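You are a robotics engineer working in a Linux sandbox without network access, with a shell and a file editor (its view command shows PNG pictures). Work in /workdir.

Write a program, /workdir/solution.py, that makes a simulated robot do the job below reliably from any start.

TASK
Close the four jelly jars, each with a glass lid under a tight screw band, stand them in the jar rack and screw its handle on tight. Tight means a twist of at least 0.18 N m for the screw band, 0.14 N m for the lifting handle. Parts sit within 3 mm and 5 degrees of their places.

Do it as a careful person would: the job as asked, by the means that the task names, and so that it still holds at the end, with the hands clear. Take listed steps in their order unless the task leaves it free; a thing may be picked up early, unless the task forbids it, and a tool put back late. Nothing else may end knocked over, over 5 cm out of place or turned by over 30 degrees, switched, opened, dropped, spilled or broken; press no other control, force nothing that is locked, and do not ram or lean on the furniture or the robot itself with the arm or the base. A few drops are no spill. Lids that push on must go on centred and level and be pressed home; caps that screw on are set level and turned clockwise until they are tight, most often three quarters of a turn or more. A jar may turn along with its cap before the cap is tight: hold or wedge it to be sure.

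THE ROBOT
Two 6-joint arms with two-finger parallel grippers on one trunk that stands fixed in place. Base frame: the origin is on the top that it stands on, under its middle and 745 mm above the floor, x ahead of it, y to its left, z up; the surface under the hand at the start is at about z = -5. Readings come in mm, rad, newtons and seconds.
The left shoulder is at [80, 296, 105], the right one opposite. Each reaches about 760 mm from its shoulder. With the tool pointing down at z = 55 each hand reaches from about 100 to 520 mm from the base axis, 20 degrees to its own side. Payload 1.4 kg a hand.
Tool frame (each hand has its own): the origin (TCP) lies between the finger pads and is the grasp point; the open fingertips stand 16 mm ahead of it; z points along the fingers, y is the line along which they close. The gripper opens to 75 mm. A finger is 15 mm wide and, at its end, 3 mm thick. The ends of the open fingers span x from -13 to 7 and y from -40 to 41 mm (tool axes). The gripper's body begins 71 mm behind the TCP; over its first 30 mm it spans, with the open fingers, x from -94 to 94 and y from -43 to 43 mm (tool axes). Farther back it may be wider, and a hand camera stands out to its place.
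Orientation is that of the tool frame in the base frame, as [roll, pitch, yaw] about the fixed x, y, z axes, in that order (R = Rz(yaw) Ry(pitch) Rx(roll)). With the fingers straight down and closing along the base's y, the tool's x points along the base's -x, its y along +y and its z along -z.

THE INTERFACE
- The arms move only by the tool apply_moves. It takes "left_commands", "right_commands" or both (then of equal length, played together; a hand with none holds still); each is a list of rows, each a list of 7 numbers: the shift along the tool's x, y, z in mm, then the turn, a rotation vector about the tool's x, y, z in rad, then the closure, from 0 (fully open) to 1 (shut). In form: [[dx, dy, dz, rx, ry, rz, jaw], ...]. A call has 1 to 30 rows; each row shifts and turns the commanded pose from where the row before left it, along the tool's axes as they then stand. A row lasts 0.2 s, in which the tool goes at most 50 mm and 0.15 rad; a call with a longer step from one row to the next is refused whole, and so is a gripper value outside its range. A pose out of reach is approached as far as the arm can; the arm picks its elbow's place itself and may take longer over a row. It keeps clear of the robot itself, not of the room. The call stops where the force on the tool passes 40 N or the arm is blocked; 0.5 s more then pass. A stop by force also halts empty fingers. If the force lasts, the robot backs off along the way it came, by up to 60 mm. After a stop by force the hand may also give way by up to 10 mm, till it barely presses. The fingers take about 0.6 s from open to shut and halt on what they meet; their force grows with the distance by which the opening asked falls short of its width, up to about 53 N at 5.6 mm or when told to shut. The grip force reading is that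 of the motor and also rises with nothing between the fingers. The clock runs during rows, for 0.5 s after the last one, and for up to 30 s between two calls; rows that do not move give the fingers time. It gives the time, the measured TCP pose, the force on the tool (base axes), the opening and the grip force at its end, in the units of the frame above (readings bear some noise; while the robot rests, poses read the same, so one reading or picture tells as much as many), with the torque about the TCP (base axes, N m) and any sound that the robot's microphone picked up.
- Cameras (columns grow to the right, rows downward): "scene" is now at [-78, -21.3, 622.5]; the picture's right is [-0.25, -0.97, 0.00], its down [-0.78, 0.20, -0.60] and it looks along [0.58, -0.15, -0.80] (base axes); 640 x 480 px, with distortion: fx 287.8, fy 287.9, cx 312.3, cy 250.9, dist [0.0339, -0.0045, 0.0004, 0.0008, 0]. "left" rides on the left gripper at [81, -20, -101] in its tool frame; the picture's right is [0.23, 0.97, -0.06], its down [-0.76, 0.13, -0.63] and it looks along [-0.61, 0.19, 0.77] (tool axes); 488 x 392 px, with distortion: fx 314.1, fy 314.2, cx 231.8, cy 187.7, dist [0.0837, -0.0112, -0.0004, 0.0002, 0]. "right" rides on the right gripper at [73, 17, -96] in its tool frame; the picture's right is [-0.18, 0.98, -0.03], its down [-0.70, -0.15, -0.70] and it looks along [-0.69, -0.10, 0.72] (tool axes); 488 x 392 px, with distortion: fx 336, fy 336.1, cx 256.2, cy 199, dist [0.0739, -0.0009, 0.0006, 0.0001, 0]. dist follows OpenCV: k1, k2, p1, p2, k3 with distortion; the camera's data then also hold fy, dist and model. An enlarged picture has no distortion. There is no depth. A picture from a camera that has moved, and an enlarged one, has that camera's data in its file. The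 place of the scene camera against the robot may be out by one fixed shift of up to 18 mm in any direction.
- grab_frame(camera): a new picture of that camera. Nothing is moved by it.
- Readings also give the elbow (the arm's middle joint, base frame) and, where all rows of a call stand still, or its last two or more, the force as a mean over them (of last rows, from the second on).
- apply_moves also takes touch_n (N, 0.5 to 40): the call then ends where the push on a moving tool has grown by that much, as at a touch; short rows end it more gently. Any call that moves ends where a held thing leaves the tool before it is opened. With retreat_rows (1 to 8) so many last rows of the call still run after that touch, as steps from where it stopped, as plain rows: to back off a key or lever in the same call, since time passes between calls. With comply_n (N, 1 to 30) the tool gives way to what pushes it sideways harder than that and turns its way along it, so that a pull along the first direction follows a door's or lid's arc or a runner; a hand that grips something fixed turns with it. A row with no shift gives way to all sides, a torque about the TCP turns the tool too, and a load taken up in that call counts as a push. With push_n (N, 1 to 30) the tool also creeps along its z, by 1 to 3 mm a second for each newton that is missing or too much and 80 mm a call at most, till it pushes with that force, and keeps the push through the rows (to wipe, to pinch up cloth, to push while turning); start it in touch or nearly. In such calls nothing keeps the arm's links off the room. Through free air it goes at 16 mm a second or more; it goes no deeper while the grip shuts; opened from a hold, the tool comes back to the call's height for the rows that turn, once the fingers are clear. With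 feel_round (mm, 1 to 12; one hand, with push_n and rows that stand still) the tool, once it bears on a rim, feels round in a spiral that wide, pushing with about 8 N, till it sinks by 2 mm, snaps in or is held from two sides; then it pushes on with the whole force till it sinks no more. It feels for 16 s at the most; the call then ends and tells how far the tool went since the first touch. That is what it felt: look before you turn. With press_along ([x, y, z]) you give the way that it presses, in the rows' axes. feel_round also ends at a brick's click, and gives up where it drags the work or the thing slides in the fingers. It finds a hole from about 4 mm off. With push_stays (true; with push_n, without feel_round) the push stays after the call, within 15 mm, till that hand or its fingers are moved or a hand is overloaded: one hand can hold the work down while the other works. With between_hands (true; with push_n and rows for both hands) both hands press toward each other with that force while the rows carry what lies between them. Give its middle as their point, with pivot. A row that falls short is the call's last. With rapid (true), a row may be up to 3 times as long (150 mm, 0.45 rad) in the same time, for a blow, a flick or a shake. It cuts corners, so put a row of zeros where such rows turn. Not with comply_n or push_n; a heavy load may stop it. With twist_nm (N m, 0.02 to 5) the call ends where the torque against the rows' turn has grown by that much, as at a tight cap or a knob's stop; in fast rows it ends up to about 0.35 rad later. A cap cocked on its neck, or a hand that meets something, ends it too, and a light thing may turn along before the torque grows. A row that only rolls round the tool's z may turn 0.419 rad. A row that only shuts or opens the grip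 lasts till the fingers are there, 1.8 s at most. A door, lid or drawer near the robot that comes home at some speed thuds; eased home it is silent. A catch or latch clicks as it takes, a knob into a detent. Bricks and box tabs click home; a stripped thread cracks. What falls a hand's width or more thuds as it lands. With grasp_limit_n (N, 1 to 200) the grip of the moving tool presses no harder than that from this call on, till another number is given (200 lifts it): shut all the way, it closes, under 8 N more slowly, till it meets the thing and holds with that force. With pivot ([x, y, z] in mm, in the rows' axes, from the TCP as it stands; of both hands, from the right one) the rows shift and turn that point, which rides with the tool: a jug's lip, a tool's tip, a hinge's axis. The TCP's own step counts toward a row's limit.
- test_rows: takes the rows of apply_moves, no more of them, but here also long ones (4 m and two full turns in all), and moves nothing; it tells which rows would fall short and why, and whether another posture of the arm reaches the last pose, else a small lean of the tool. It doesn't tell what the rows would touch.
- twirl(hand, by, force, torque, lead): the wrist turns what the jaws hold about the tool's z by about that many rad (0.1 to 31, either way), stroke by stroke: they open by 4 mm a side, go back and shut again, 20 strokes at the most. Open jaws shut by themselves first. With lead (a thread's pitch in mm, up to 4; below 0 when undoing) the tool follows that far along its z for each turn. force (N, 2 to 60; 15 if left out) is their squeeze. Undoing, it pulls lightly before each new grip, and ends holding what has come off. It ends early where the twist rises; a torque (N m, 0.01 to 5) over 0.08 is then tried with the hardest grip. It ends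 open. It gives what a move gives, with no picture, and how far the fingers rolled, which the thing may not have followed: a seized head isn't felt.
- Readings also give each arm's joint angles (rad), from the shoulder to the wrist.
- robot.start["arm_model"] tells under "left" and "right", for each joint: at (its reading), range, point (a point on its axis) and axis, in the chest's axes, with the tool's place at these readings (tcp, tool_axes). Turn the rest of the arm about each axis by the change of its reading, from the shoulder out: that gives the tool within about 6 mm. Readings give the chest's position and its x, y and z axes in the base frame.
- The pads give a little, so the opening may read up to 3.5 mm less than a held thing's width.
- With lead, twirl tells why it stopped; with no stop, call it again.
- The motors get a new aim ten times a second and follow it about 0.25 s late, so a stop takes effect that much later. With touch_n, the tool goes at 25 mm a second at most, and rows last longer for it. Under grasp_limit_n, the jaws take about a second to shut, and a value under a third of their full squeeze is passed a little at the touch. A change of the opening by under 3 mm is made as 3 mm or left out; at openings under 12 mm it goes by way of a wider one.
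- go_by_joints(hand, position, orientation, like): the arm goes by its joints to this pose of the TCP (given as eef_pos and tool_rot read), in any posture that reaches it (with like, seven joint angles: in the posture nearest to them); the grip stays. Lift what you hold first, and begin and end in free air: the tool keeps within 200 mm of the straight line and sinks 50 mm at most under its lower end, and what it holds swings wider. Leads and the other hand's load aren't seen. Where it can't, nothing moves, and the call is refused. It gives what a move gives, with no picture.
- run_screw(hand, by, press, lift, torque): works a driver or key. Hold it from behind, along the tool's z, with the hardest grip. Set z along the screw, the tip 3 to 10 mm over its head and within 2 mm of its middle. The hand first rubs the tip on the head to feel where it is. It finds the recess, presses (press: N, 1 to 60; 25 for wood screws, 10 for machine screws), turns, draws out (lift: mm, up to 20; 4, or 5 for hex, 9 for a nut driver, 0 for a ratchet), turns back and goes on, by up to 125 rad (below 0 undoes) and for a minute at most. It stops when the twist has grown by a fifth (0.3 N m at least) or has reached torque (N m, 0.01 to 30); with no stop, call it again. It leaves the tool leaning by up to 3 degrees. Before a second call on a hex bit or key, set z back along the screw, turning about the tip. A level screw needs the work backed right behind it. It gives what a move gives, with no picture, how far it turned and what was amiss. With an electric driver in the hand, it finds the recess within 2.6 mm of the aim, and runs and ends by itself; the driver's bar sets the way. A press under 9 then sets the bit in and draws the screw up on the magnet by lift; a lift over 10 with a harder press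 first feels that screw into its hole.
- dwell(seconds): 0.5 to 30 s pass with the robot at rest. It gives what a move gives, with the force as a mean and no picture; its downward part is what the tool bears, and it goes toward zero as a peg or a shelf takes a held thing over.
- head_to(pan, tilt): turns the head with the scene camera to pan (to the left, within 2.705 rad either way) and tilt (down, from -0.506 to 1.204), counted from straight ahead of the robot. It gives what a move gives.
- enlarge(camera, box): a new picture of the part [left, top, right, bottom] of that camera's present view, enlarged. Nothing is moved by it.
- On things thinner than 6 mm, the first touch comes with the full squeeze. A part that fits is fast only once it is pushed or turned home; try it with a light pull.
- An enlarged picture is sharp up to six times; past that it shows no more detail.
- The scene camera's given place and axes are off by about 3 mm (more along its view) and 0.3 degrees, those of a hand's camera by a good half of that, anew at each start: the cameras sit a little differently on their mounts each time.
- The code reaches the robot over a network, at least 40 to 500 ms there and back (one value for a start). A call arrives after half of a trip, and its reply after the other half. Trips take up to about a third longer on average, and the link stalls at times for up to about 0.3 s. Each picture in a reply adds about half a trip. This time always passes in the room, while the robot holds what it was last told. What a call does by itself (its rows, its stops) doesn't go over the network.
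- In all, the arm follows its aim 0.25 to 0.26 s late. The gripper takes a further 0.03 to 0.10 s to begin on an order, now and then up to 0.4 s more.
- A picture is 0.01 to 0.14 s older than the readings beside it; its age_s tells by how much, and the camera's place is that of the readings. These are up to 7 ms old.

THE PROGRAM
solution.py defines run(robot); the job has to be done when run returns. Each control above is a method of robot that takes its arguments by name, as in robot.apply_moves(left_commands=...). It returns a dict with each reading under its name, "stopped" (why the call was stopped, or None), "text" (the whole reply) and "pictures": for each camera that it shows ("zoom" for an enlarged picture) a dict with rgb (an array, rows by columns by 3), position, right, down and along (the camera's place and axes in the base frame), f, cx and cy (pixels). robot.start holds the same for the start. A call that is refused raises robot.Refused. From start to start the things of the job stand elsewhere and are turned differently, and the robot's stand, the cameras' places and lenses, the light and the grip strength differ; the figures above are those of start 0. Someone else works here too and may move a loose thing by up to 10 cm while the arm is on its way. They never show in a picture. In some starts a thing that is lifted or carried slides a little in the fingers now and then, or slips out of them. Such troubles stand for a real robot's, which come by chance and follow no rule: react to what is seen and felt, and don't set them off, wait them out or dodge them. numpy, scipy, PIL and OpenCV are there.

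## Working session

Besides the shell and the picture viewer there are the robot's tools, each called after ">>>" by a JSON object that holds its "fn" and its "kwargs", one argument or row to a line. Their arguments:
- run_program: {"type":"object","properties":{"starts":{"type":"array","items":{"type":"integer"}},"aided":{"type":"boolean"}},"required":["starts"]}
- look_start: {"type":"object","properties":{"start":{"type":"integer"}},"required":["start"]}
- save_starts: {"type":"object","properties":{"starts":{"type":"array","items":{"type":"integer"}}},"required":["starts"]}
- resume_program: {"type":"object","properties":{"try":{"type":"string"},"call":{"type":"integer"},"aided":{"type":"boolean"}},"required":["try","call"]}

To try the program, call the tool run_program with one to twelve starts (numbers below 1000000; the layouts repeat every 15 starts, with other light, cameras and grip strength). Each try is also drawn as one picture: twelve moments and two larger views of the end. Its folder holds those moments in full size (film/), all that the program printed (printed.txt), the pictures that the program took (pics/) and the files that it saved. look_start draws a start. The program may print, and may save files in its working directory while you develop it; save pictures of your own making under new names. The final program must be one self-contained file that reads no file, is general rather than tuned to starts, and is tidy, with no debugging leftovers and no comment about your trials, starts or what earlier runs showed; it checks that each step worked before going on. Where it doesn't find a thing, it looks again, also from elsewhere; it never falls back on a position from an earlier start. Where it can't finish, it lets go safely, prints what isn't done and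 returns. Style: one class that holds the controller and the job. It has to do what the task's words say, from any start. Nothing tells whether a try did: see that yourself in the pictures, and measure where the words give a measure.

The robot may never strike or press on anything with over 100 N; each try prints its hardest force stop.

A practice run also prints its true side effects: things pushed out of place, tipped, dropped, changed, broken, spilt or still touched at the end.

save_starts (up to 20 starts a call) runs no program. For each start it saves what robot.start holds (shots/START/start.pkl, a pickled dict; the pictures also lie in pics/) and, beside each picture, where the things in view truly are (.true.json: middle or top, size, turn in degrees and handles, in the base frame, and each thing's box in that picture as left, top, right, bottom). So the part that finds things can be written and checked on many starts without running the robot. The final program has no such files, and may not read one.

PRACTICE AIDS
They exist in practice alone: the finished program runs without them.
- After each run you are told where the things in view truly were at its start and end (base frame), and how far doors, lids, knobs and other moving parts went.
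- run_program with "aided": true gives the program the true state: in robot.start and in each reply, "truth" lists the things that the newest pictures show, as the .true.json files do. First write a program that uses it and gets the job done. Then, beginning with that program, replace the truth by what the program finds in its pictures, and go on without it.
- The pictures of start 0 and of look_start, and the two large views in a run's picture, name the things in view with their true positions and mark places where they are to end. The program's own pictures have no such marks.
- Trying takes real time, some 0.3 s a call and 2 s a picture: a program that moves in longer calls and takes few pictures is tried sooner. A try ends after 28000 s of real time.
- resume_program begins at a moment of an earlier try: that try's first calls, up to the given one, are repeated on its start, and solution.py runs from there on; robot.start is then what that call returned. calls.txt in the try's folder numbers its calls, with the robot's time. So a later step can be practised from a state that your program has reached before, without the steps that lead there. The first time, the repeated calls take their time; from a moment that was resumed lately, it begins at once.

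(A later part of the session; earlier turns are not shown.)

```bash
cd /workdir; cat dev/20_plan.py dev/45_fit.py
```

```text
    # ---------------------------------------------------------------- keeping clear

    @staticmethod
    def hand_spheres(arm, width):
        """Rows of x, y, z and radius that fill the hand, in the tool frame; the fingers come first."""
        finger = [(3, 2, 12, 4), (2, 4, 0, 6), (-11, 4, -2, 5), (1, 6, -15, 7), (-23, 6, -16, 7), (0, 9, -32, 9),
                  (-18, 9, -32, 9), (-36, 9, -32, 9), (-3, 11, -56, 12), (-30, 11, -56, 12), (-54, 11, -56, 12)]
        spheres = [(x, side * (width / 2 + y), z, r) for x, y, z, r in finger for side in (-1, 1)]
        spheres += [(x, y, -88, 22) for x in (-75, -44, -13) for y in (-23, 23)]
        spheres += [(-44, 0, -130, 38), (-44, 0, -167, 42)]
        camera = origin(arm.mount) + (8, 0, -11)
        return np.array(spheres + [(*camera, 20), (20, camera[Y] / 2, -115, 13), (50, camera[Y], -115, 13)])

    @staticmethod
    def thing_spheres(thing):
        """Rows of x, y, z and radius that fill a thing, in its own frame."""
        if thing.kind == "handle":
            return np.array([(0, 0, 10, 14), (0, -22, 34, 9), (0, 0, 34, 9), (0, 22, 34, 9)], float)
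        size = min(thing.height / 2, 13)
        rings = [circle(thing.radius - size + 1, z, 6) for z in {size, thing.height / 2, thing.height - size}]
        return np.insert(np.concatenate(rings), 3, size, axis=1)

    def spheres(self, arm, joints, width=None, load=None):
        """World centres and radii of spheres that fill load, hand and arm, and how many may graze the table."""
        upper, fore, wrist, tool = self.links(arm, joints)
        hand = self.hand_spheres(arm, arm.width if width is None else width)
        thing, held = load or (arm.load, arm.load_pose)
        grazing = 16
        if thing:
            carried = self.thing_spheres(thing)
            hand = np.vstack([np.column_stack([moved(held, carried[:, :3]), carried[:, 3]]), hand])
            grazing += len(carried)
        parts = [(tool, hand), (wrist, np.array([(-42, 0, 0, 38), (-25, 0, -40, 42), (0, 0, -74, 45)])),
                 (fore, np.array([(-60, 0, z, 42) for z in (40, 95, 145, 195)])),
                 (upper, np.array([(0, 0, 205, 42), (0, 0, 264, 52)]))]
        centres = np.concatenate([moved(frame, rows[:, :3]) for frame, rows in parts], -2)
        return centres, np.concatenate([rows[:, 3] for _, rows in parts]), grazing

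    def fixtures(self):
        """Upright cylinders, as rows of x, y, radius and top, round the head's pole and the arms' feet."""
        middle = (self.base(self.arms[0]) + self.base(self.arms[1]))[:2] / 2 - (60, 0)
        rows = [(*(middle - (22, 0)), 34, 250), (*middle, 58, 48)]
        for arm in self.arms:
            x, y, _ = self.base(arm)
            rows += [(x + 5, y, 55, 160)] + [(x + dx, y + dy, 26, 22) for dx in (-24, 9) for dy in (-88, -52, 52, 88)]
        return rows

    def obstacles(self, ignore=()):
        """Upright cylinders, as rows of x, y, radius and top, round everything on the table."""
        rows = self.fixtures()
        for thing in self.known():
            if not any(thing is other for other in ignore):
                x, y, z = self.middle(thing)
                standing = abs(thing.pose[Z, Z]) > 0.9
                radius = thing.radius if standing else np.hypot(thing.radius, thing.height / 2)
                rows.append((x, y, radius, z + thing.height / 2 if standing else 2 * z))
        x, y, _ = origin(self.rack)
        rows += [(x, y, PLATE_RADIUS, PLATE_TOP + RING_HEIGHT), (x, y, 7, POST_TOP)]
        return np.vstack([rows, self.clutter])

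    def clearance(self, arm, joints, ignore=(), width=None, load=None, others_joints=PARKED, grazing=True):
        """Least distance from load, hand and arm to anything else, for each row of joint angles."""
        centres, radii, low = self.spheres(arm, joints, width, load)
        cylinders = self.obstacles(ignore)
        aside = np.hypot(centres[..., None, X] - cylinders[:, 0], centres[..., None, Y] - cylinders[:, 1])
        aside, above = aside - cylinders[:, 2], centres[..., None, Z] - cylinders[:, 3]
        gaps = np.where((aside > 0) & (above > 0), np.hypot(aside, above), np.maximum(aside, above))
        unseen = max((thing.height + 5 for thing in self.missing() if not arm.load), default=0)
        gaps = np.minimum(gaps.min(-1), centres[..., Z] - unseen + 25 * grazing * (np.arange(len(radii)) < low))
        other_centres, other_radii, _ = self.spheres(self.other(arm), others_joints)
        distances, nearest = cKDTree(other_centres).query(centres, k=6)
        return (np.minimum(gaps, (distances - other_radii[nearest]).min(-1)) - radii).min(-1)

    def strain(self, arm, poses, costs=0.0, **scene):
        """Add to the costs of candidates how awkward each is; its poses lie along the last axis of the stack.
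        Those that are impossible, or among many far from the best, get inf."""
        joints = self.solve(arm, poses).reshape(-1, poses.shape[-3], 6)
        wrist = ((joints[..., 4] - np.pi / 2) ** 2 + 0.25 * joints[..., 5] ** 2).mean(-1)
        cramped = (np.maximum(0.14 - self.joint_room(arm, joints).min(-1), 0) / 0.05) ** 2
        least = np.broadcast_to(costs, poses.shape[:-3]).ravel() + wrist + cramped
        order = np.argsort(least)[:np.isfinite(least).sum()]
        totals = np.full(len(least), np.inf)
        for batch in np.split(order, range(400, len(order), 400)):
            if not len(batch) or least[batch[0]] > totals.min():
                break
            gap = self.clearance(arm, joints[batch], **scene).min(-1)
            totals[batch] = least[batch] + np.where(gap > 1, (np.maximum(22 - gap, 0) / 6) ** 2, np.inf)
        return totals.reshape(poses.shape[:-3])

    def waypoints(self, arm, joints):
        """Joint angles of poses above and behind a pose, to pass through on the way to or from it."""
        pose = self.links(arm, joints)[-1]
        plane = shift_to(origin(pose)) @ turn(Z, arm.side * joints[0])
        up, back, pitch = np.array(list(itertools.product((0, 30, 60, 100, 150, 220), (0, 60, 150),
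                                                          (0, 0.2, 0.4, 0.7)))).T
        found = self.solve(arm, plane @ shift(-back, 0, up) @ turn(Y, -pitch) @ inv(plane) @ pose)[1:]
        return np.vstack([joints, found[np.isfinite(found[:, 0])]])

    def travel(self, arm, goal, margin=25.0):
        """Go to joint angles or a pose by a short way that keeps clear of everything."""
        goal = self.solve(arm, goal) if goal.ndim == 2 else goal
        if np.isnan(goal).any():
            raise RuntimeError(f"a pose is out of the {arm.name} arm's reach")
        self.accept_pose(arm)
        start = self.joints(arm)
        scene = dict(others_joints=self.joints(self.other(arm)), grazing=False)
        ends = np.array([start, goal])
        end_gaps, end_points = self.clearance(arm, ends, **scene), origin(self.links(arm, ends)[-1])
        levers = np.array([400, 400, 350, 250, 200, 100])

        def crowding(first, last):
            path = np.linspace(first, last, int(norm((last - first) * levers) / 20) + 2)
            gaps = self.clearance(arm, path, **scene)
            from_ends = norm(origin(self.links(arm, path)[-1])[:, None] - end_points, axis=-1)
            escape = np.minimum(0.4 * from_ends, np.maximum(-end_gaps, 0))
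            wanted = np.minimum(margin, (end_gaps + escape + 0.2 * from_ends).min(-1))
            if (gaps < np.minimum(wanted - 3, wanted / 2)).any():
                return np.inf
            return 4 * np.maximum(wanted - gaps, 0).max() ** 2

        def tipping(joints):
            if not arm.load:
                return np.zeros(len(joints))
            return 3000 * (1 - (self.links(arm, joints)[-1] @ arm.load_pose)[:, Z, Z]) * (arm.load.kind == "jar")

        outs, ins = self.waypoints(arm, start), self.waypoints(arm, goal)
        lengths = ((norm((outs - start) * levers, axis=1) + tipping(outs))[:, None]
                   + norm((outs[:, None] - ins) * levers, axis=2) * 0.9
                   + norm((ins - goal) * levers, axis=1) + tipping(ins))
        out_costs, in_costs, best, corners = {}, {}, np.inf, None
        for i, j in zip(*np.unravel_index(np.argsort(lengths, axis=None), lengths.shape)):
            if lengths[i, j] >= best:
                break
            if i not in out_costs:
                out_costs[i] = crowding(start, outs[i])
            if j not in in_costs:
                in_costs[j] = crowding(ins[j], goal)
            cost = lengths[i, j] + out_costs[i] + in_costs[j]
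            if cost < best and (cost := cost + crowding(outs[i], ins[j])) < best:
                best, corners = cost, [start] + [outs[i]] * int(i > 0) + [ins[j]] * int(j > 0) + [goal]
        if corners is None:
            raise RuntimeError(f"there is no free way for the {arm.name} arm")
        self.follow(arm, [np.linspace(a, b, 41) for a, b in zip(corners, corners[1:])], 0.7 if arm.load else 0.88)

    # ---------------------------------------------------------------- measuring things

    @staticmethod
    def edges(thing):
        """A thing's model; that of a jar includes what is on it."""
        if thing.kind != "jar" or thing.stage == OPEN:
            return EDGES[thing.kind]
        top = "lid" if thing.stage == LIDDED else "band"
        parts = [(body + (0, 0, thing.height - SIZES[top][1]), mix) for body, mix in EDGES[top]]
        return [(np.vstack([EDGES["jar"][0][0], parts[0][0]]), None), *parts]

    def hull(self, thing):
        return np.vstack([body for body, _ in self.edges(thing)])

    def outlines(self, view, visible, edges, pose):
        """Visible points on a model's outlines: in its own frame, their outward normals, and their colour mixes."""
        points, normals, mixes = [], [], []
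        for body, mix in edges:
            pixels = self.project(view, moved(pose, body))
            corners = cv2.convexHull(pixels.astype(np.float32), returnPoints=False)[:, 0]
            corners = np.append(corners, corners[0])
            sides = np.diff(pixels[corners], axis=0)
            run = np.concatenate([[0], np.cumsum(norm(sides, axis=1))])
            stations = np.linspace(0, run[-1], 72, endpoint=False)
            points.append(np.transpose([np.interp(stations, run, column) for column in body[corners].T]))
            normals.append(sides[np.searchsorted(run, stations, "right") - 1, ::-1] * (1, -1))
            mixes.append(np.tile(mix or (0, 0, 0), (len(stations), 1)))
        points, normals, mixes = np.vstack(points), np.vstack(normals), np.vstack(mixes)
        shown = self.seen_share(view, visible, visible, self.project(view, moved(pose, points))[:, None])[1] > 0
        return points[shown], normals[shown] / norm(normals[shown], axis=1, keepdims=True), mixes[shown]

    def edge_strength(self, image, pixels, across, mixes):
        """How much the colour changes at pixels (points x trials x 2), over the step across of each point."""
        change = self.sample(image, pixels - across[:, None]) - self.sample(image, pixels + across[:, None])
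        light = change.mean(-1, keepdims=True)
        plain = norm(change - 0.65 * light, axis=-1)
        return np.where(mixes.any(1)[:, None], np.maximum((change * mixes[:, None]).sum(-1), 0) / 2, plain)

    def fit(self, view, edges, guess, spreads, reach, visible):
        """Fit a model's edges to a view.  The guess may be off by reach across the view; spreads are its likely
        errors along and about its own axes.  Returns the pose and the share of the edges that were found."""
        per_mm = view.focal[0] / max(moved(inv(view.pose) @ guess, edges[0][0])[:, Z].mean(), 30)
        points, normals, mixes = self.outlines(view, visible, edges, guess)
        if len(points) < 25:
            return guess, 0.0
        trials = np.mgrid[-reach:reach + 1, -reach:reach + 1].reshape(2, -1).T
        pixels = self.project(view, moved(guess, points))
        strength = self.edge_strength(self.log_colours(view, 0.5 * per_mm), pixels[:, None] + trials * per_mm,
                                      normals * 0.7 * per_mm, mixes)
        targets = pixels + trials[np.argmax((strength / (strength + 0.08)).mean(0))] * per_mm
        image, values, sharp = self.log_colours(view, max(0.1 * per_mm, 0.7)), np.zeros(6), slice(None)

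        def pose_at(values):
            return guess @ small_move(values * spreads * np.repeat([1, DEG], 3))

        def misses(values):
            return ((self.project(view, moved(pose_at(values), points)) - targets) * normals).sum(1)[sharp] / per_mm

        for window in (2.5, 1.8, 1.2, 0.8, 0.6, 0.6):
            values = least_squares(lambda v: np.append(np.tanh(misses(v) / (0.6 * window)) * 1.5 * window + 0.1 * misses(v), v), values).x
            points, normals, mixes = self.outlines(view, visible, edges, pose_at(values))
            if len(points) < 25:
                return guess, 0.0
            offsets, rows = np.linspace(-2, 2, 41) * window, np.arange(len(points))
            pixels = self.project(view, moved(pose_at(values), points))
            strength = self.edge_strength(image, pixels[:, None] + normals[:, None] * offsets[:, None] * per_mm,
                                          normals * max(0.2 * per_mm, 1), mixes)
            peaks = (strength[:, 1:-1] >= strength[:, :-2]) & (strength[:, 1:-1] >= strength[:, 2:])
            best = 1 + np.argmax(peaks * (np.sqrt(strength) * np.exp(-0.5 * (offsets / window) ** 2))[:, 1:-1], axis=1)
            sharp = (strength[rows, best] > 0.035) & peaks[rows, best - 1]
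            found = offsets[best] + 0.1 * window * self.peak_offset(*(strength[rows, best + k] for k in (-1, 0, 1)))
            targets = pixels + normals * found[:, None] * per_mm
        return pose_at(values), np.mean(sharp & (np.abs(found) < max(0.45, 1 / per_mm)))

    def clear_sight(self, view, point, target=None):
        """A mask that is 0 where the robot, its load or a thing hides the surroundings of a point."""
        visible = view.visible.copy()
        placed = [(thing, thing.pose) for thing in self.known()
                  if apart(self.middle(thing), origin(view.pose)) < apart(point, origin(view.pose))]
        placed += [(arm.load, self.tool(arm) @ arm.load_pose) for arm in self.arms if arm.load]
        for thing, pose in placed:
            if thing is not target and pose[Z, 3] + thing.height > point[Z]:
                for body, _ in self.edges(thing):
                    self.blank(view, visible, moved(pose, body), 1.5)
        return visible

    def measure(self, arm, thing, guess, reach=12):
        """Pose of a thing that rests near the guess, from an enlarged picture, and how well its model fits."""
        middle = origin(guess @ shift(z=thing.height / 2))
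        view = self.look(arm, middle, np.hypot(thing.radius, thing.height / 2) + reach)
        stand = levelled(guess @ shift_to(self.edges(thing)[0][0].mean(0)), middle[Z])
        edges = [(moved(inv(stand) @ guess, body), mix) for body, mix in self.edges(thing)]
        visible = self.clear_sight(view, middle, thing)
        has_heading = thing.kind == "handle" or abs(guess[Z, Z]) < 0.9
        fits = [self.fit(view, edges, stand @ turn(Z, spin * DEG), (8, 8, 3, 0.4, 0.4, 10 * has_heading), reach, visible)
                for spin in ((0, -14, 14, 173, 187)[:3 if guess[Z, Z] > 0.9 else 5] if has_heading else (0,))]
        pose, score = max(fits, key=lambda fit: fit[1])
        pose = pose @ inv(stand) @ guess
        if thing.kind == "jar":
            mouth = self.project(view, moved(pose, rims((4, 78), (9, 78))))
            jelly, seen = self.seen_share(view, self.colours(view)["red"], visible, mouth)
            if seen > 0.5 and thing.stage > OPEN and pose[Z, Z] > 0.9 and jelly > 0.7:
                score = 0.0
        return pose, score
```

```bash
cd /workdir; cat dev/50_carry.py
```

```text
    # ---------------------------------------------------------------- picking and placing

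    @staticmethod
    def grips(thing, tilts, leans=0.0):
        """Poses of the tool in a thing's frame.  Tilt is about the line of the pads, lean across it."""
        height, ahead = (thing.height - 11, 2) if thing.stage >= BANDED else GRIPS[thing.kind]
        across_bar = 90 * DEG * (thing.kind == "handle" and thing.pose[Z, Z] > 0.9)
        return shift(z=height) @ turn(Z, across_bar) @ turn(X, leans) @ turn(Y, -tilts) @ DOWN @ shift(z=-ahead)

    @staticmethod
    def backed(thing, poses):
        """Poses of the tool from which open fingers no longer reach a thing that they held."""
        return poses @ shift(z=-66 if thing.kind == "jar" and thing.stage < BANDED else -36)

    def vantage(self, arm, pose, points, **scene):
        """A pose near the given one, and turned the same, from which a hand's camera sees these points best."""
        view = self.place_camera(self.lenses[arm.name], arm)
        tool = view.pose @ inv(arm.mount)
        visible = self.hand_outline(view, arm, tool)
        if arm.load:
            self.blank(view, visible, moved(tool @ arm.load_pose, self.hull(arm.load)))
        visible = cv2.erode(visible, np.ones((25, 25)), borderType=cv2.BORDER_CONSTANT, borderValue=0)
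        offsets = np.mgrid[-100:101:20, -100:101:20, 0:61:20].reshape(3, -1).T
        poses = shift_to(offsets) @ pose
        _, seen = self.seen_share(view, visible, visible, self.project(view, moved(tool @ inv(poses), points)))
        costs = self.strain(arm, poses[:, None], 25 * (1 - seen) + norm(offsets, axis=1) / 20, grazing=False, **scene)
        return poses[np.argmin(costs)] if np.isfinite(costs.min()) else pose

    def locate(self, arm, thing, near):
        """Go to a pose near the given one, measure from there where a thing rests, and check its surroundings."""
        self.travel(arm, self.vantage(arm, near, moved(thing.pose, self.hull(thing)[::7])))
        pose, score = self.measure(arm, thing, thing.pose)
        thing.lost = score < GOOD_FIT - 0.05
        thing.pose = pose = thing.pose if thing.lost else pose
        if not self.take_stock(self.look(arm)) or thing.lost or thing.pose is not pose:
            raise RuntimeError(f"a {thing.kind} or something near it isn't where it was")

    @staticmethod
    def holds(arm, thing):
        """Whether the opening of the fingers is that of a square hold on the thing."""
        return np.abs(np.subtract(WIDTHS[thing.kind], arm.width)).min() < 3

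    def grasp(self, arm, thing, force=200):
        self.set_fingers(arm, 0, force)
        if not self.holds(arm, thing):
            self.set_fingers(arm, FULL_OPENING)
            raise RuntimeError(f"the {arm.name} hand missed a {thing.kind}")

    def take_hold(self, arm, thing, grip, force=200):
        self.focus = thing
        self.park(self.other(arm))
        self.locate(arm, thing, self.backed(thing, thing.pose @ grip))
        self.travel(arm, self.backed(thing, thing.pose @ grip), margin=10)
        self.settle(arm, thing.pose @ grip)
        self.grasp(arm, thing, force)

    def lift(self, arm, thing):
        """Raise a thing that the fingers have shut on."""
        held = inv(self.tool(arm)) @ thing.pose
        arm.load, arm.load_pose = thing, shift(y=-(held @ shift(z=norm(origin(held))))[Y, 3]) @ held
        self.straight(arm, shift(z=LIFT) @ self.tool(arm), 0.25)

    def check_load(self, arm):
        """Measure how the load sits in the fingers."""
        thing, pose = arm.load, self.tool(arm) @ arm.load_pose
        view = self.look(arm, origin(pose @ shift(z=thing.height / 2)), np.hypot(thing.radius, thing.height / 2) + 8)
        tool = view.pose @ inv(arm.mount)
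        edges = [(moved(arm.load_pose, body), mix) for body, mix in self.edges(thing)]
        slid, score = self.fit(view, edges, tool, (4, 1, 3, 0.7, 3, 0.7), 6, view.visible)
        if score < GOOD_FIT - 0.15:
            raise RuntimeError(f"a {thing.kind} has slipped in the {arm.name} hand")
        arm.load_pose = inv(tool) @ slid @ arm.load_pose

    def press(self, arm, depth, **options):
        """Lower the load till it bears on something, by at least that depth if it can; returns its pose."""
        down = [float(value) for value in -self.tool(arm)[Z, :3]]
        self.send(arm, np.zeros((min(5 + int(depth / 1.3), 30), 6)), push_n=5, press_along=down, **options)
        self.accept_pose(arm)
        return self.tool(arm) @ arm.load_pose

    def seat(self, arm, goal, rim):
        """Lower the load to a pose inside a rim of that height, and feel for the way in if it lands on the rim."""
        above = shift(z=rim + 7) @ goal @ inv(arm.load_pose)
        self.travel(arm, above, margin=10)
        self.settle(arm, above)
        for depth, options in ((rim + 7, {}), (0, {"feel_round": 4})):
            if self.press(arm, depth, **options)[Z, 3] < goal[Z, 3] + 0.55 * rim:
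                return
        self.straight(arm, above, 0.25)
        raise RuntimeError(f"a {arm.load.kind} doesn't go down into its place")

    def let_go(self, arm, thing):
        if arm.load:
            pose = self.tool(arm) @ arm.load_pose
            thing.pose = levelled(pose, pose[Z, 3]) if pose[Z, Z] > 0.9 else pose
        arm.load = None
        self.set_fingers(arm, FULL_OPENING)
        self.straight(arm, self.backed(thing, self.tool(arm)))

    def pick_costs(self, arm, thing, poses, grips):
        """How awkward it is to pick a thing at each of these poses with each of these grips."""
        picks = poses[..., None, :, :] @ grips
        stages = np.stack([picks, self.backed(thing, picks), shift(z=LIFT) @ picks], -3)
        return self.strain(arm, stages, ignore=[thing], width=FULL_OPENING)

    def put_costs(self, arm, thing, goals, grips, costs, rim=0.0, onto=None):
        """How awkward it is to put a thing at each of these poses with each of these grips."""
        puts = goals[:, None] @ grips
        stages = np.stack([puts, self.backed(thing, puts), shift(z=rim + LIFT) @ puts], -3)
        return self.strain(arm, stages, costs, ignore=[thing, onto], width=FULL_OPENING)

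    def plan_carry(self, things, tilts, goals, costs=0.0, **place):
        """The easiest way for either arm to take one of these things to one of the goals, or None."""
        plans = []
        for arm, thing in itertools.product(self.arms, things):
            spins = turn(Z, round_angles(24 if self.upright(thing) and thing.kind != "handle" else 2))
            grips = self.grips(thing, tilts)
            picks = self.pick_costs(arm, thing, thing.pose @ spins, grips)
            picks += self.random.uniform(0, 3 * thing.failures, picks.shape)
            extra = picks.min(0) + (tilts / (18 * DEG)) ** 2 * self.upright(thing) + np.reshape(costs, (-1, 1))
            puts = self.put_costs(arm, thing, goals, grips, extra + thing.failures, **place)
            goal, grip = np.unravel_index(np.argmin(puts), puts.shape)
            if np.isfinite(puts[goal, grip]):
                spin = spins[np.argmin(picks[:, grip])]
                plans.append(SimpleNamespace(cost=puts[goal, grip], arm=arm, thing=thing, grip=spin @ grips[grip],
                                             goal=goals[goal] @ inv(spin)))
        return min(plans, key=lambda plan: plan.cost, default=None)

    def pick(self, plan):
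        self.take_hold(plan.arm, plan.thing, plan.grip, SQUEEZE)
        self.lift(plan.arm, plan.thing)

    def free_spots(self, thing, arm):
        """Upright poses on bare table in every heading, with costs that favour room and an arm's easy reach."""
        places = CELLS[::3, ::3][self.on_table[::3, ::3]]
        cylinders = self.obstacles([thing])
        gaps = apart(places[:, None], cylinders) - cylinders[:, 2] - thing.radius
        reach = apart(places, self.base(arm))
        costs = (((np.maximum(100 - gaps, 0) / 30) ** 2).max(1) + np.maximum(170 - places[:, X], 0) / 10
                 + (np.maximum(np.abs(reach - 265) - 65, 0) / 15) ** 2 + apart(places, origin(thing.pose)) / 150)
        best = np.argsort(np.where(gaps.min(1) > 25, costs, np.inf))[:min(60, (gaps.min(1) > 25).sum())]
        return (shift_to(places[best])[:, None] @ HEADINGS[::2]).reshape(-1, 4, 4), np.repeat(costs[best], 12)

    def set_down(self, arm, goal):
        self.travel(arm, shift(z=LIFT) @ goal @ inv(arm.load_pose))
        self.check_load(arm)
        self.straight(arm, shift(z=8) @ goal @ inv(arm.load_pose))
        if self.press(arm, 12)[Z, 3] > goal[Z, 3] + 10:
            raise RuntimeError(f"something is in the way under a {arm.load.kind}")
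        self.let_go(arm, arm.load)

    def put_aside(self, arm, receiver):
        """Set the load down as it was picked up, if possible within an arm's easy reach."""
        thing = arm.load
        goals, costs = self.free_spots(thing, receiver)
        goals = goals @ min(RESTS[thing.kind], key=lambda rest: abs(rest[Z, Z] - thing.pose[Z, Z]))
        costs = self.put_costs(arm, thing, goals, inv(arm.load_pose)[None], costs[:, None])
        if np.isinf(costs.min()):
            raise RuntimeError(f"there is no room for a {thing.kind}")
        self.set_down(arm, goals[np.argmin(costs)])

    def relocate(self, things, tilts, goals, costs):
        plan = self.plan_carry(things, tilts, goals, costs)
        if not plan:
            raise RuntimeError(f"no hand gets at a {things[0].kind}")
        self.pick(plan)
        self.set_down(plan.arm, plan.goal)

    def bring(self, things, receiver):
        """Move one of these like things into an arm's easy reach."""
        nearest = min(things, key=lambda thing: apart(origin(thing.pose), self.base(receiver)))
        self.relocate(things, CARRY_TILTS, *self.free_spots(nearest, receiver))

    def stand_up(self, thing, receiver):
        """Stand up a thing that lies on its side, or else lay it where that can be done next."""
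        lying = min(RESTS[thing.kind], key=lambda rest: rest[Z, Z])
        spots, costs = self.free_spots(thing, receiver)
        tips = np.array([0, -7, 7, -14, 14]) * DEG
        stands = shift(z=12 * np.abs(np.sin(tips))) @ turn(Y, tips)
        raising = self.grips(thing, np.array([-60, -54, 64, 68]) * DEG)
        later = self.pick_costs(receiver, thing, spots[:, None] @ lying @ HEADINGS[::12], raising).min((1, 2))
        goals = np.concatenate([(spots[:, None] @ stands).reshape(-1, 4, 4), spots @ lying])
        costs = np.concatenate([(costs[:, None] + (tips / (8 * DEG)) ** 2).ravel(), costs + later + 20])
        tilts = np.array([-129, -114, -99, -84, -69, -63, -59, -55, -51, 55, 60, 64, 68, 84, 99, 114, 129, 144]) * DEG
        self.relocate([thing], tilts, goals, costs)
```

```bash
cd /workdir; cat dev/60_job.py dev/x_exp.py dev/x_run.py
```

```text
    # ---------------------------------------------------------------- screwing

    def rolled(self, arm, poses, roll):
        """Poses turned about the tool's z axis till the last joint stands at that angle, counted clockwise."""
        for _ in range(3):
            poses = poses @ turn(Z, roll - arm.side * (self.angles(arm, poses)[..., 5] - arm.offsets[5]))
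        return poses

    def stroke(self, arm, axis, angle, pitch, step, **options):
        """Swing the tool clockwise about the z axis of a frame, down a thread of that pitch, by a step a row.
        Returns the angle that it went and whether a rising twist ended it."""
        start = inv(axis) @ self.tool(arm, arm.command)
        angles = np.linspace(0, angle, int(abs(angle) / step) + 2)[1:]
        joints = self.angles(arm, axis @ shift(z=-pitch * angles / (2 * np.pi)) @ turn(Z, -angles) @ start)
        tight = self.play(arm, joints, **options)
        short = rotation_vector(turn(Z, angle / 2) @ inv(axis) @ self.tool(arm) @ inv(start))[Z]
        return angle / 2 - short, tight

    def roll_to(self, arm, roll, pitch=0.0, step=0.14, **options):
        """A stroke about the tool's own z axis till the last joint stands at that angle."""
        tool = self.tool(arm, arm.command)
        now = arm.side * (self.joints(arm, arm.command)[5] - arm.offsets[5])
        extra = rotation_vector(inv(tool @ turn(Z, roll - now)) @ self.rolled(arm, tool, roll))[Z]
        return self.stroke(arm, tool @ DOWN, roll - now + extra, pitch, step, **options)

    def regrip_band(self, arm, jar):
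        self.set_fingers(arm, FULL_OPENING)
        self.roll_to(arm, -ROLL)
        self.grasp(arm, jar, SQUEEZE)

    def plan_meeting(self, arm, jar):
        """A pose of a jar in the air at which one hand can turn its band, and the other hand's pose on its body."""
        holder, grip, count = self.other(arm), self.grips(jar, 0.0), 20000
        places = self.random.uniform((120, -260, 25), (500, 260, 170), (count, 3))
        swing, tilt, side, slant = self.random.uniform((-0.9, 0.2, -0.9, 1.5), (0.9, 0.8, 0.9, 1.8), (count, 4)).T
        heading = np.arctan2(*(places - self.base(arm)).T[1::-1]) + swing
        poses = shift_to(places) @ turn(Z, heading) @ turn(Y, -tilt)
        turns = self.rolled(arm, (poses @ grip)[:, None], np.linspace(-ROLL, ROLL, 5))
        holds = poses @ shift(z=HOLD_HEIGHT) @ turn(Z, np.pi + side) @ turn(Y, -slant) @ DOWN
        holds = holds[:, None] @ shift(z=[0, -65])
        costs = places[:, Z] / 30 + 4 * tilt + apart(places, origin(jar.pose)) / 100
        costs[np.isnan(np.hstack([self.solve(arm, turns), self.solve(holder, holds)])).any((1, 2))] = np.inf
        order = np.argsort(costs)[:np.isfinite(costs).sum()]
        for batch in np.split(order, range(200, len(order), 200)):
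            totals = self.strain(holder, holds[batch], costs[batch], ignore=[jar], grazing=False)
            totals = self.strain(arm, turns[batch], totals, ignore=[jar], load=(jar, inv(grip)), grazing=False)
            for index in batch[np.argsort(totals)[:(totals < costs[batch] + 8).sum()]]:
                gaps = self.clearance(arm, self.angles(arm, turns[index]), ignore=[jar],
                                      others_joints=self.angles(holder, holds[index, 0]))
                if gaps.min() > 14:
                    return poses[index], holds[index, 0]
        raise RuntimeError("there is no room for both hands on a jar")

    # ---------------------------------------------------------------- the job

    def screw_costs(self, arm, jar, poses):
        """How awkward it is for a hand to turn a band on a jar that stands at each of these poses."""
        grips = shift_to(origin(poses) * (1, 1, 0))[:, None] @ shift(z=[83] * 5 + [127]) @ DOWN
        return self.strain(arm, self.rolled(arm, grips, ROLL * np.array([-1, -0.5, 0, 0.5, 1, -1])), ignore=[jar])

    def close_jar(self, jar):
        """The next step in closing a jar, with the arm to which the least has to be brought."""
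        wanted = COVERS[jar.stage:]
        astray = {arm.name: self.screw_costs(arm, jar, jar.pose[None])[0] > 6 for arm in self.arms}

        def errands(arm):
            far = [min(apart(origin(part.pose), self.base(arm)) for part in self.known(kind)) > 490 for kind in wanted]
            return sum(far) + 1.1 * astray[arm.name] + apart(origin(jar.pose), self.base(arm)) / 9000

        arm = min(self.arms, key=errands)
        if astray[arm.name]:
            spots, costs = self.free_spots(jar, arm)
            self.relocate([jar], CARRY_TILTS, spots, costs + 3 * self.screw_costs(arm, jar, spots))
        elif wanted:
            self.cover(arm, jar, wanted[0])
        else:
            self.screw_band(arm, jar)

    def cover(self, receiver, jar, kind):
        """Put a lid or a band on a jar, or else bring one nearer."""
        height, rim = SEATS[kind]
        goals = shift(*origin(jar.pose)[:2], height) @ HEADINGS
        plan = self.plan_carry(self.known(kind), np.arange(-10, 26, 5) * DEG, goals, rim=rim, onto=jar)
        if not plan:
            self.bring(self.known(kind), receiver)
            return
        arm, part = plan.arm, plan.thing
        self.pick(plan)
        self.locate(arm, jar, shift(z=rim + LIFT) @ plan.goal @ inv(arm.load_pose))
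        self.check_load(arm)
        self.seat(arm, shift_to(origin(jar.pose @ shift(z=height)) - origin(plan.goal)) @ plan.goal, rim)
        self.let_go(arm, part)
        self.things = [thing for thing in self.things if thing is not part]
        self.set_stage(jar, jar.stage + 1)
        self.locate(arm, jar, self.tool(arm))

    def screw_band(self, arm, jar):
        """Start a band's thread on the table, then lift the jar by it and tighten it against the other hand."""
        holder = self.other(arm)
        meeting, hold = self.plan_meeting(arm, jar)
        self.take_hold(arm, jar, inv(jar.pose) @ self.rolled(arm, jar.pose @ self.grips(jar, 0.0), -ROLL), SQUEEZE)
        if jar.stage == BANDED:
            self.straight(arm, shift(z=-1.5) @ self.tool(arm, arm.command))
            self.roll_to(arm, ROLL, BAND_PITCH)
            self.set_stage(jar, THREADED)
            self.regrip_band(arm, jar)
        self.lift(arm, jar)
        self.travel(arm, self.rolled(arm, meeting @ self.grips(jar, 0.0), -ROLL))
        self.check_load(arm)
        hold = shift_to(origin(self.tool(arm) @ arm.load_pose @ shift(z=HOLD_HEIGHT)) - origin(hold)) @ hold
        self.travel(holder, hold @ shift(z=-65))
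        try:
            self.settle(holder, hold, 1.0)
            self.grasp(holder, jar)
            for _ in range(6):
                if self.roll_to(arm, ROLL, BAND_PITCH, 0.07, twist_nm=BAND_TWIST)[1]:
                    self.set_stage(jar, TIGHT)
                    break
                self.regrip_band(arm, jar)
        finally:
            self.set_fingers(arm, 0, SQUEEZE)
            self.set_fingers(holder, FULL_OPENING)
            self.accept_pose(holder)
            self.straight(holder, self.tool(holder) @ shift(z=-65))
        self.park(holder)
        arm.load_pose = inv(self.grips(jar, 0.0))
        self.put_aside(arm, self.keeper())

    def keeper(self):
        """The arm nearer to the rack."""
        return min(self.arms, key=lambda arm: apart(origin(self.rack), self.base(arm)))

    def find_fitting(self, arm, near, pose, edges):
        """Go to a pose near the given one and measure from there how far a part of the rack is from its pose."""
        points = moved(pose, np.vstack([body for body, _ in edges]))
        self.travel(arm, self.vantage(arm, near, points[::5]))
        view = self.look(arm, points.mean(0), np.ptp(points, axis=0).max() / 2 + 12)
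        found, score = self.fit(view, edges, pose, (4, 4, 1, 0.2, 0.2, 0), 6, self.clear_sight(view, points.mean(0)))
        if score < GOOD_FIT - 0.15:
            raise RuntimeError("the rack isn't where it should be")
        return shift_to(origin(found) - origin(pose))

    def rack_jar(self, jars):
        """Stand one of the closed jars in the farthest empty ring, or else bring one nearer."""
        racked = [origin(jar.pose) for jar in self.known("jar") if jar.stage == RACKED]
        rings = origin(self.rack @ HEADINGS[::6] @ shift(RING_OFFSET, RING_OFFSET))
        ring = max((ring for ring in rings if all(apart(ring, place) > 30 for place in racked)),
                   key=lambda ring: apart(ring, self.base(self.keeper())))
        plan = self.plan_carry(jars, np.arange(-10, 36, 5) * DEG, shift_to(ring) @ HEADINGS, rim=RING_HEIGHT)
        if not plan:
            self.bring(jars, self.keeper())
            return
        arm, jar = plan.arm, plan.thing
        self.pick(plan)
        above = shift(z=RING_HEIGHT + LIFT) @ plan.goal @ inv(arm.load_pose)
        correction = self.find_fitting(arm, above, shift_to(ring), EDGES["ring"])
        self.check_load(arm)
        self.seat(arm, correction @ plan.goal, RING_HEIGHT)
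        self.let_go(arm, jar)
        jar.stage = RACKED

    def mount_handle(self, handle):
        """Put the standing handle on the rack's stud, or else bring it nearer."""
        height, rim = SEATS["handle"]
        plan = self.plan_carry([handle], np.arange(-10, 36, 5) * DEG, levelled(self.rack, height) @ HEADINGS, rim=rim)
        if not plan:
            self.bring([handle], self.keeper())
            return
        arm = plan.arm
        self.pick(plan)
        above = shift(z=rim + LIFT) @ plan.goal @ inv(arm.load_pose)
        correction = self.find_fitting(arm, above, levelled(self.rack, POST_TOP), EDGES["stud"])
        self.check_load(arm)
        self.seat(arm, correction @ plan.goal, rim)
        self.let_go(arm, handle)
        handle.stage = THREADED

    def plan_stroke(self, handle, arms):
        """Arm, grip and angle for as long a stroke on the mounted handle as comes easily."""
        tilts, leans = np.mgrid[-48:49:8, -48:49:8].reshape(2, -1) * DEG
        grips = (HEADINGS[::12, None] @ self.grips(handle, tilts, leans)).reshape(-1, 4, 4)
        sweeps = np.array([200, 160, 130, 100, 75, 50]) * DEG
        strokes = (handle.pose @ turn(Z, np.linspace(0, -sweeps, 6).T))[:, None] @ grips[:, None]
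        stages = np.concatenate([strokes, self.backed(handle, strokes[:, :, ::5])], 2)
        costs = 20 / sweeps[:, None] + 8 * (1 + grips[:, Z, Z])
        costs = np.array([self.strain(arm, stages, costs, ignore=[handle], width=FULL_OPENING) for arm in arms])
        if np.isinf(costs.min()):
            raise RuntimeError("no hand can turn the handle")
        arm, sweep, grip = np.unravel_index(np.argmin(costs), costs.shape)
        return arms[arm], grips[grip], sweeps[sweep]

    def screw_handle(self, handle):
        """Turn the mounted handle, stroke by stroke, till it is tight."""
        arm, grip, sweep = self.plan_stroke(handle, self.arms)
        self.take_hold(arm, handle, grip, SQUEEZE)
        for _ in range(12):
            angle, tight = self.stroke(arm, handle.pose, sweep, HANDLE_PITCH, 0.06, twist_nm=HANDLE_TWIST)
            handle.pose = handle.pose @ turn(Z, -angle) @ shift(z=-HANDLE_PITCH * angle / (2 * np.pi))
            if tight:
                handle.stage = TIGHT
                break
            self.set_fingers(arm, FULL_OPENING)
            handle.pose, score = self.measure(arm, handle, handle.pose, 6)
            arm, grip, sweep = self.plan_stroke(handle, [arm])
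            self.settle(arm, handle.pose @ grip)
            self.grasp(arm, handle, SQUEEZE)
        self.let_go(arm, handle)

    def next_step(self):
        """Do the next step of the job; returns False if there is none."""
        if self.rack is None:
            self.survey()
        for arm in self.arms:
            if not arm.calibrated:
                self.calibrate(arm)
        if not self.take_stock(self.turn_head(0.0)):
            self.recover()
        self.search()
        jars = [jar for jar in self.known("jar") if jar.stage != RACKED]
        handle = self.known("handle")[0]
        unclosed = [jar for jar in jars if jar.stage < TIGHT]
        lying = [thing for thing in jars + [handle] * (not unclosed) if not self.upright(thing)]
        if lying:
            self.focus = lying[0]
            self.stand_up(self.focus, self.keeper())
        elif unclosed:
            self.focus = min(unclosed, key=lambda jar: (jar.failures // 3, -jar.stage, abs(jar.pose[Y, 3])))
            self.close_jar(self.focus)
        elif jars:
            self.rack_jar(jars)
        elif handle.stage == OPEN:
            self.mount_handle(handle)
        elif handle.stage == THREADED:
            self.screw_handle(handle)
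        else:
            return False
        return True

    def recover(self):
        """Set down whatever a hand still holds, fold the arms away and see anew where everything is."""
        for arm in sorted(self.arms, key=lambda arm: bool(arm.load)):
            if arm.load and not self.holds(arm, arm.load):
                arm.load.lost, arm.load = True, None
            if arm.load:
                self.put_aside(arm, arm)
            self.set_fingers(arm, FULL_OPENING)
            self.park(arm)
        self.follow_rack()
        for pan in HEAD_PANS:
            self.take_stock(self.turn_head(pan))

    def work(self):
        """Do the job step by step, recovering from those that fail."""
        setbacks, troubled = 0, False
        for _ in range(MOST_STEPS):
            try:
                if troubled and self.rack is not None:
                    self.recover()
                troubled = False
                if not self.next_step():
                    break
                setbacks = 0
            except (RuntimeError, self.robot.Refused) as trouble:
                self.note(trouble)
                setbacks, troubled = setbacks + 1, True
                self.focus.failures += 1
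                if setbacks > MOST_SETBACKS:
                    break

    def note(self, trouble):
        print("Setback:", trouble)

class Exp(Debug):
    def next_step(j):
        if j.rack is None: j.survey()
        for a in j.arms:
            if not a.calibrated: j.calibrate(a)
        j.search(); h=j.known('handle')[0]
        j.say('STEP'); j.marks[j.spy.n] = copy.deepcopy(j.state())
        if not j.upright(h): j.stand_up(h,j.keeper())
        elif h.stage==OPEN: j.mount_handle(h)
        else: j.screw_handle(h); return False
        return True
def run(robot):
    j=Exp(robot); j.spy.most=3
    try: j.work()
    except Exception as e: print('ERR',e); j.say(traceback.format_exc())
    finally: j.save(); print(j.spy.t, time.time()-j.spy.t0)
def run(robot):
    j=Debug(robot)
    try: j.work(); j.recover()
    except Exception as e: print('ERR',e); j.say(traceback.format_exc())
    finally: j.save(); print([t.stage for t in j.things if t.kind in('jar','handle')], round(time.time()-j.spy.t0))
```

```bash
cd /workdir; cat dev/30_cam.py
```

```text
    # ---------------------------------------------------------------- cameras

    @staticmethod
    def lens(picture):
        """A picture with its camera's data; the camera's pose is as the robot gives it."""
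        axes = Rotation.from_matrix(np.transpose([picture["right"], picture["down"], picture["along"]]))
        given = pose_of(axes, picture["position"])
        return SimpleNamespace(
            rgb=picture["rgb"], size=np.array(picture["rgb"].shape[1::-1]), given=given, pose=given,
            focal=np.array([picture["f"], picture.get("fy", picture["f"])]),
            centre=np.array([picture["cx"], picture["cy"]]),
            distortion=np.array(picture.get("dist", np.zeros(5)), float))

    @staticmethod
    def project(view, points):
        local = (points - origin(view.pose)) @ view.pose[:3, :3]
        x, y = np.moveaxis(local[..., :2] / np.maximum(local[..., 2:], 1), -1, 0)
        k1, k2, p1, p2, _ = view.distortion
        r2 = np.minimum(x * x + y * y, 2.5)
        scale = 1 + k1 * r2 + k2 * r2 * r2 + np.clip(2 * (p1 * y + p2 * x), -0.1, 0.1)
        return view.centre + view.focal * np.stack([x * scale + p2 * r2, y * scale + p1 * r2], -1)

    @staticmethod
    def unproject(view, pixels, height):
        """Where the rays through pixels meet the level plane at that height."""
        flat = ((np.asarray(pixels, float) - view.centre) / view.focal).reshape(-1, 1, 2)
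        flat = cv2.undistortPoints(flat, np.eye(3), view.distortion)[:, 0]
        rays = np.insert(flat, 2, 1, axis=1) @ view.pose[:3, :3].T
        return origin(view.pose) + rays * (height - view.pose[Z, 3]) / np.minimum(rays[:, 2:], -1e-3)

    @staticmethod
    def sample(image, pixels):
        pixels = np.clip(pixels, -9, 9999).astype(np.float32)
        return cv2.remap(image, pixels, None, cv2.INTER_LINEAR, borderMode=cv2.BORDER_REPLICATE)

    def place_camera(self, view, arm):
        """Set a view's true world pose from the one given for it, and note what the robot hides in it."""
        if arm:
            view.pose = self.tool(arm, view.given @ inv(arm.given_mount)) @ arm.mount
        else:
            view.pose = shift(z=self.scene_lift) @ view.given
        view.arm = arm
        view.visible = self.unhidden(view)
        return view

    def look(self, arm=None, point=None, radius=None):
        """A picture from a hand's camera or else the head's, enlarged to a ball round a point if one is given."""
        name = arm.name if arm else "scene"
        whole = self.lenses[name]
        if arm:
            whole.given = self.read_pose(name) @ arm.given_mount
        if point is not None:
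            pixels = self.project(self.place_camera(whole, arm), point + radius * BALL)
            half = np.clip((np.ptp(pixels, axis=0) / whole.size).max(), 1 / 6, 1) * whole.size / 2
            middle = np.clip((pixels.min(0) + pixels.max(0)) / 2, half, whole.size - half)
            if half[0] < 0.46 * whole.size[0]:
                box = [int(value) for value in (*(middle - half), *(middle + half))]
                return self.place_camera(self.lens(self.robot.enlarge(camera=name, box=box)["pictures"]["zoom"]), arm)
        view = self.lens(self.robot.grab_frame(camera=name)["pictures"][name])
        whole.given = view.given
        return self.place_camera(view, arm)

    def turn_head(self, pan):
        self.reading = self.robot.head_to(pan=float(pan), tilt=0.95)
        return self.look()

    @staticmethod
    def log_colours(view, blur=0.7):
        return np.log(cv2.GaussianBlur(view.rgb.astype(np.float32), (0, 0), blur) + 8)

    # ---------------------------------------------------------------- the rack as a calibration target

    def plate_holes(self, view, centre):
        """Places of round dark spots, on the level plane through a point near the rack."""
        steps = np.arange(-170, 170, 0.5)
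        plane = np.dstack([*np.meshgrid(steps, steps), np.zeros((len(steps),) * 2)]) + centre
        image = np.log(self.sample(view.rgb.mean(2, dtype=np.float32), self.project(view, plane)) + 8)
        ticks = np.arange(-11, 12) * 0.5
        hole = np.clip(np.hypot(*np.meshgrid(ticks, ticks)) - 2.5, 0, 1).astype(np.float32)
        match = np.pad(cv2.matchTemplate(image, hole, cv2.TM_CCOEFF_NORMED), 11)
        depth = np.pad(cv2.matchTemplate(image, hole, cv2.TM_CCOEFF), 11) / (hole.var() * hole.size)
        i, j = np.nonzero((match == cv2.dilate(match, np.ones((11, 11)))) & (match > 0.72) & (depth > 0.2))
        fine = [self.peak_offset(match[i, j - 1], match[i, j], match[i, j + 1]),
                self.peak_offset(match[i - 1, j], match[i, j], match[i + 1, j])]
        return plane[i, j, :2] + 0.5 * np.transpose(fine)

    @staticmethod
    def peak_offset(before, peak, after):
        return 0.5 * (before - after) / np.minimum(before + after - 2 * peak, -1e-6)

    @staticmethod
    def lattice(spots):
        """The largest set of spots on one square grid, and their whole-number places on it."""
        tree = cKDTree(spots)
        pairs = tree.query_pairs(1.2 * HOLE_PITCH, output_type="ndarray")
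        best = (spots[:0], spots[:0])
        if len(pairs) < 12:
            return best
        sides = spots[pairs[:, 0]] - spots[pairs[:, 1]]
        angle = np.angle(np.exp(4j * np.arctan2(sides[:, Y], sides[:, X])).sum()) / 4
        padded = np.insert(spots, 2, 1, axis=1)
        for seed in np.argsort(-tree.query_ball_point(spots, 2.3 * HOLE_PITCH, return_length=True))[:4]:
            grid = (spots - spots[seed]) @ turn(Z, angle)[:2, :2] / np.median(norm(sides, axis=1))
            for reach in (2.3, 3.5, 5, 7, 10, 15, 15):
                good = (np.abs(grid - grid.round()).max(1) < (0.25 if reach < 10 else 0.12))
                good &= norm(grid, axis=1) < reach
                if good.sum() < 5:
                    break
                warp = cv2.findHomography(spots[good], grid[good].round())[0] if good.sum() > 14 else None
                if warp is None:
                    grid = padded @ np.linalg.lstsq(padded[good], grid[good].round(), rcond=None)[0]
                else:
                    grid = cv2.perspectiveTransform(spots[None], warp)[0]
            if good.sum() > len(best[0]):
                best = (spots[good], grid[good].round())
        return best

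    def see_rack(self, view, guess):
        """World pose of the middle of the rack's plate, turned as near the guess as may be, or None."""
        spots, grid = self.lattice(self.plate_holes(view, origin(guess)))
        warp = cv2.findHomography(grid, spots)[0] if len(spots) >= 25 else None
        if warp is None:
            return None
        greenness = self.log_colours(view) @ np.float32([-0.6, 1, -0.4])
        middles = np.array(list(itertools.product(range(-8, 9), repeat=2)))
        rims = []
        for radius in (PLATE_RADIUS - 4, PLATE_RADIUS + 5):
            rim = cv2.perspectiveTransform(circle(radius / HOLE_PITCH, count=60)[:, :2] + middles[:, None], warp)
            rims.append(self.sample(greenness, self.project(view, np.insert(rim, 2, guess[Z, 3], axis=2))))
        squares = ((grid - middles[:, None]) ** 2).sum(-1)
        scores = np.clip((rims[1] - rims[0]) / 0.1, 0, 1).sum(1) - 3 * ((squares > 53) | (squares < 1)).sum(1)
        second, first = np.argsort(scores)[-2:]
        if scores[first] < max(8, scores[second] + 3):
            return None
        holes = np.insert((grid - middles[first]) * HOLE_PITCH, 2, 0, axis=1)
        rays = moved(inv(view.pose), np.insert(spots, 2, guess[Z, 3], axis=1))
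        rays = rays[:, :2] / rays[:, 2:]
        _, rotation, position = cv2.solvePnP(holes, rays, np.eye(3), None, flags=cv2.SOLVEPNP_IPPE)
        for _ in range(2):
            misses = norm(cv2.projectPoints(holes, rotation, position, np.eye(3), None)[0][:, 0] - rays, axis=1)
            good = misses <= 2.5 * np.median(misses)
            rotation, position = cv2.solvePnPRefineLM(holes[good], rays[good], np.eye(3), None, rotation, position)
        poses = view.pose @ pose_of(Rotation.from_rotvec(rotation.ravel()), position.ravel()) @ turn(Z, round_angles(4))
        pose = poses[np.argmax(poses[:, :3, X] @ guess[:3, X])]
        return pose if pose[Z, Z] > 0.95 else None

    def viewpoints(self, arm, point, distances, gap):
        """Joint angles from which a hand's camera sees a point ahead of its fingers, and how good each is."""
        count = 30000
        slope, spin = self.random.uniform(0, 1.05, count), self.random.uniform(-np.pi, np.pi, (2, count))
        distance, gaze_angle = self.random.uniform(*distances, count), self.random.uniform(22, 36, count) * DEG
        gaze = shift_to(point) @ turn(Z, spin[0]) @ turn(Y, slope) @ DOWN @ turn(Z, spin[1]) @ shift(z=-distance)
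        poses = gaze @ inv(shift_to(origin(arm.mount)) @ turn(Y, -gaze_angle))
        joints = self.solve(arm, poses)
        fit = (self.joint_room(arm, joints) > 0.08) & (np.abs(joints[:, 4] - np.pi / 2) < 0.55)
        chosen = np.flatnonzero(fit & (poses[:, Z, Z] < -0.6))[:500]
        gaps = self.clearance(arm, joints[chosen], grazing=False)
        chosen = chosen[gaps > np.clip(gaps.max(initial=0) - 10, 20, gap)]
        return joints[chosen], np.cos(slope[chosen]) * distances[0] / distance[chosen]

    def calibrate(self, arm):
        """Find an arm's joint offsets, its base and its camera's mount from views of the rack."""
        tried, sightings, plausible = [], [], True
        while plausible and len(sightings) < 7 and len(tried) < 14:
            joints, merit = self.viewpoints(arm, origin(self.rack), (220, 520), 30 if sightings else 60)
            if not len(joints):
                break
            if tried:
                merit = merit * norm((joints[:, None] - tried) * (1, 1, 1, 1, 2, 1), axis=2).min(1)
            tried.append(joints[np.argmax(merit)])
            self.travel(arm, tried[-1], margin=35 if sightings else 60)
            view = self.look(arm, origin(self.rack), 125 if sightings else 175)
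            seen = self.see_rack(view, self.rack)
            if seen is not None:
                self.colours(view)
                sightings.append((view.given @ inv(arm.given_mount), inv(view.pose) @ seen))
                misses = self.fit_arm(arm, sightings)
                plausible = misses.max() < 30 and apart(self.base(arm), origin(arm.given_foot)) < 45
                if len(sightings) > 3 and misses.max() > 8:
                    del sightings[np.argmax(misses)]
                    self.fit_arm(arm, sightings)
        if not plausible:
            arm.offsets, arm.foot, arm.mount = np.zeros(6), arm.given_foot, arm.given_mount
        self.park(arm)
        arm.calibrated = not self.follow_rack() and plausible and len(sightings) > 3
        if not arm.calibrated:
            raise RuntimeError(f"the {arm.name} camera doesn't find the rack in its place")

    def fit_arm(self, arm, sightings):
        """Fit an arm's errors to sightings of the rack; returns how badly each agrees."""
        read_poses, racks = map(np.array, zip(*sightings))
        spreads = np.concatenate([np.array([0.5, 0.8, 0.8, 4, 4, 4]) * DEG, [15, 15, 12], [DEG, DEG, 0],
                                  [1.5] * 3, [0.2 * DEG] * 3])

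        def misses(values):
            errors = values * spreads
            arm.offsets = errors[:6]
            arm.foot, arm.mount = arm.given_foot @ small_move(errors[6:12]), arm.given_mount @ small_move(errors[12:])
            miss = inv(self.rack) @ self.tool(arm, read_poses) @ arm.mount @ racks
            return np.hstack([origin(miss) / 0.5, rotation_vector(miss) / (0.1 * DEG)])

        fitted = least_squares(lambda values: np.append(misses(values), values), np.zeros(len(spreads)),
                               loss="soft_l1", f_scale=3)
        return norm(misses(fitted.x), axis=1)
```

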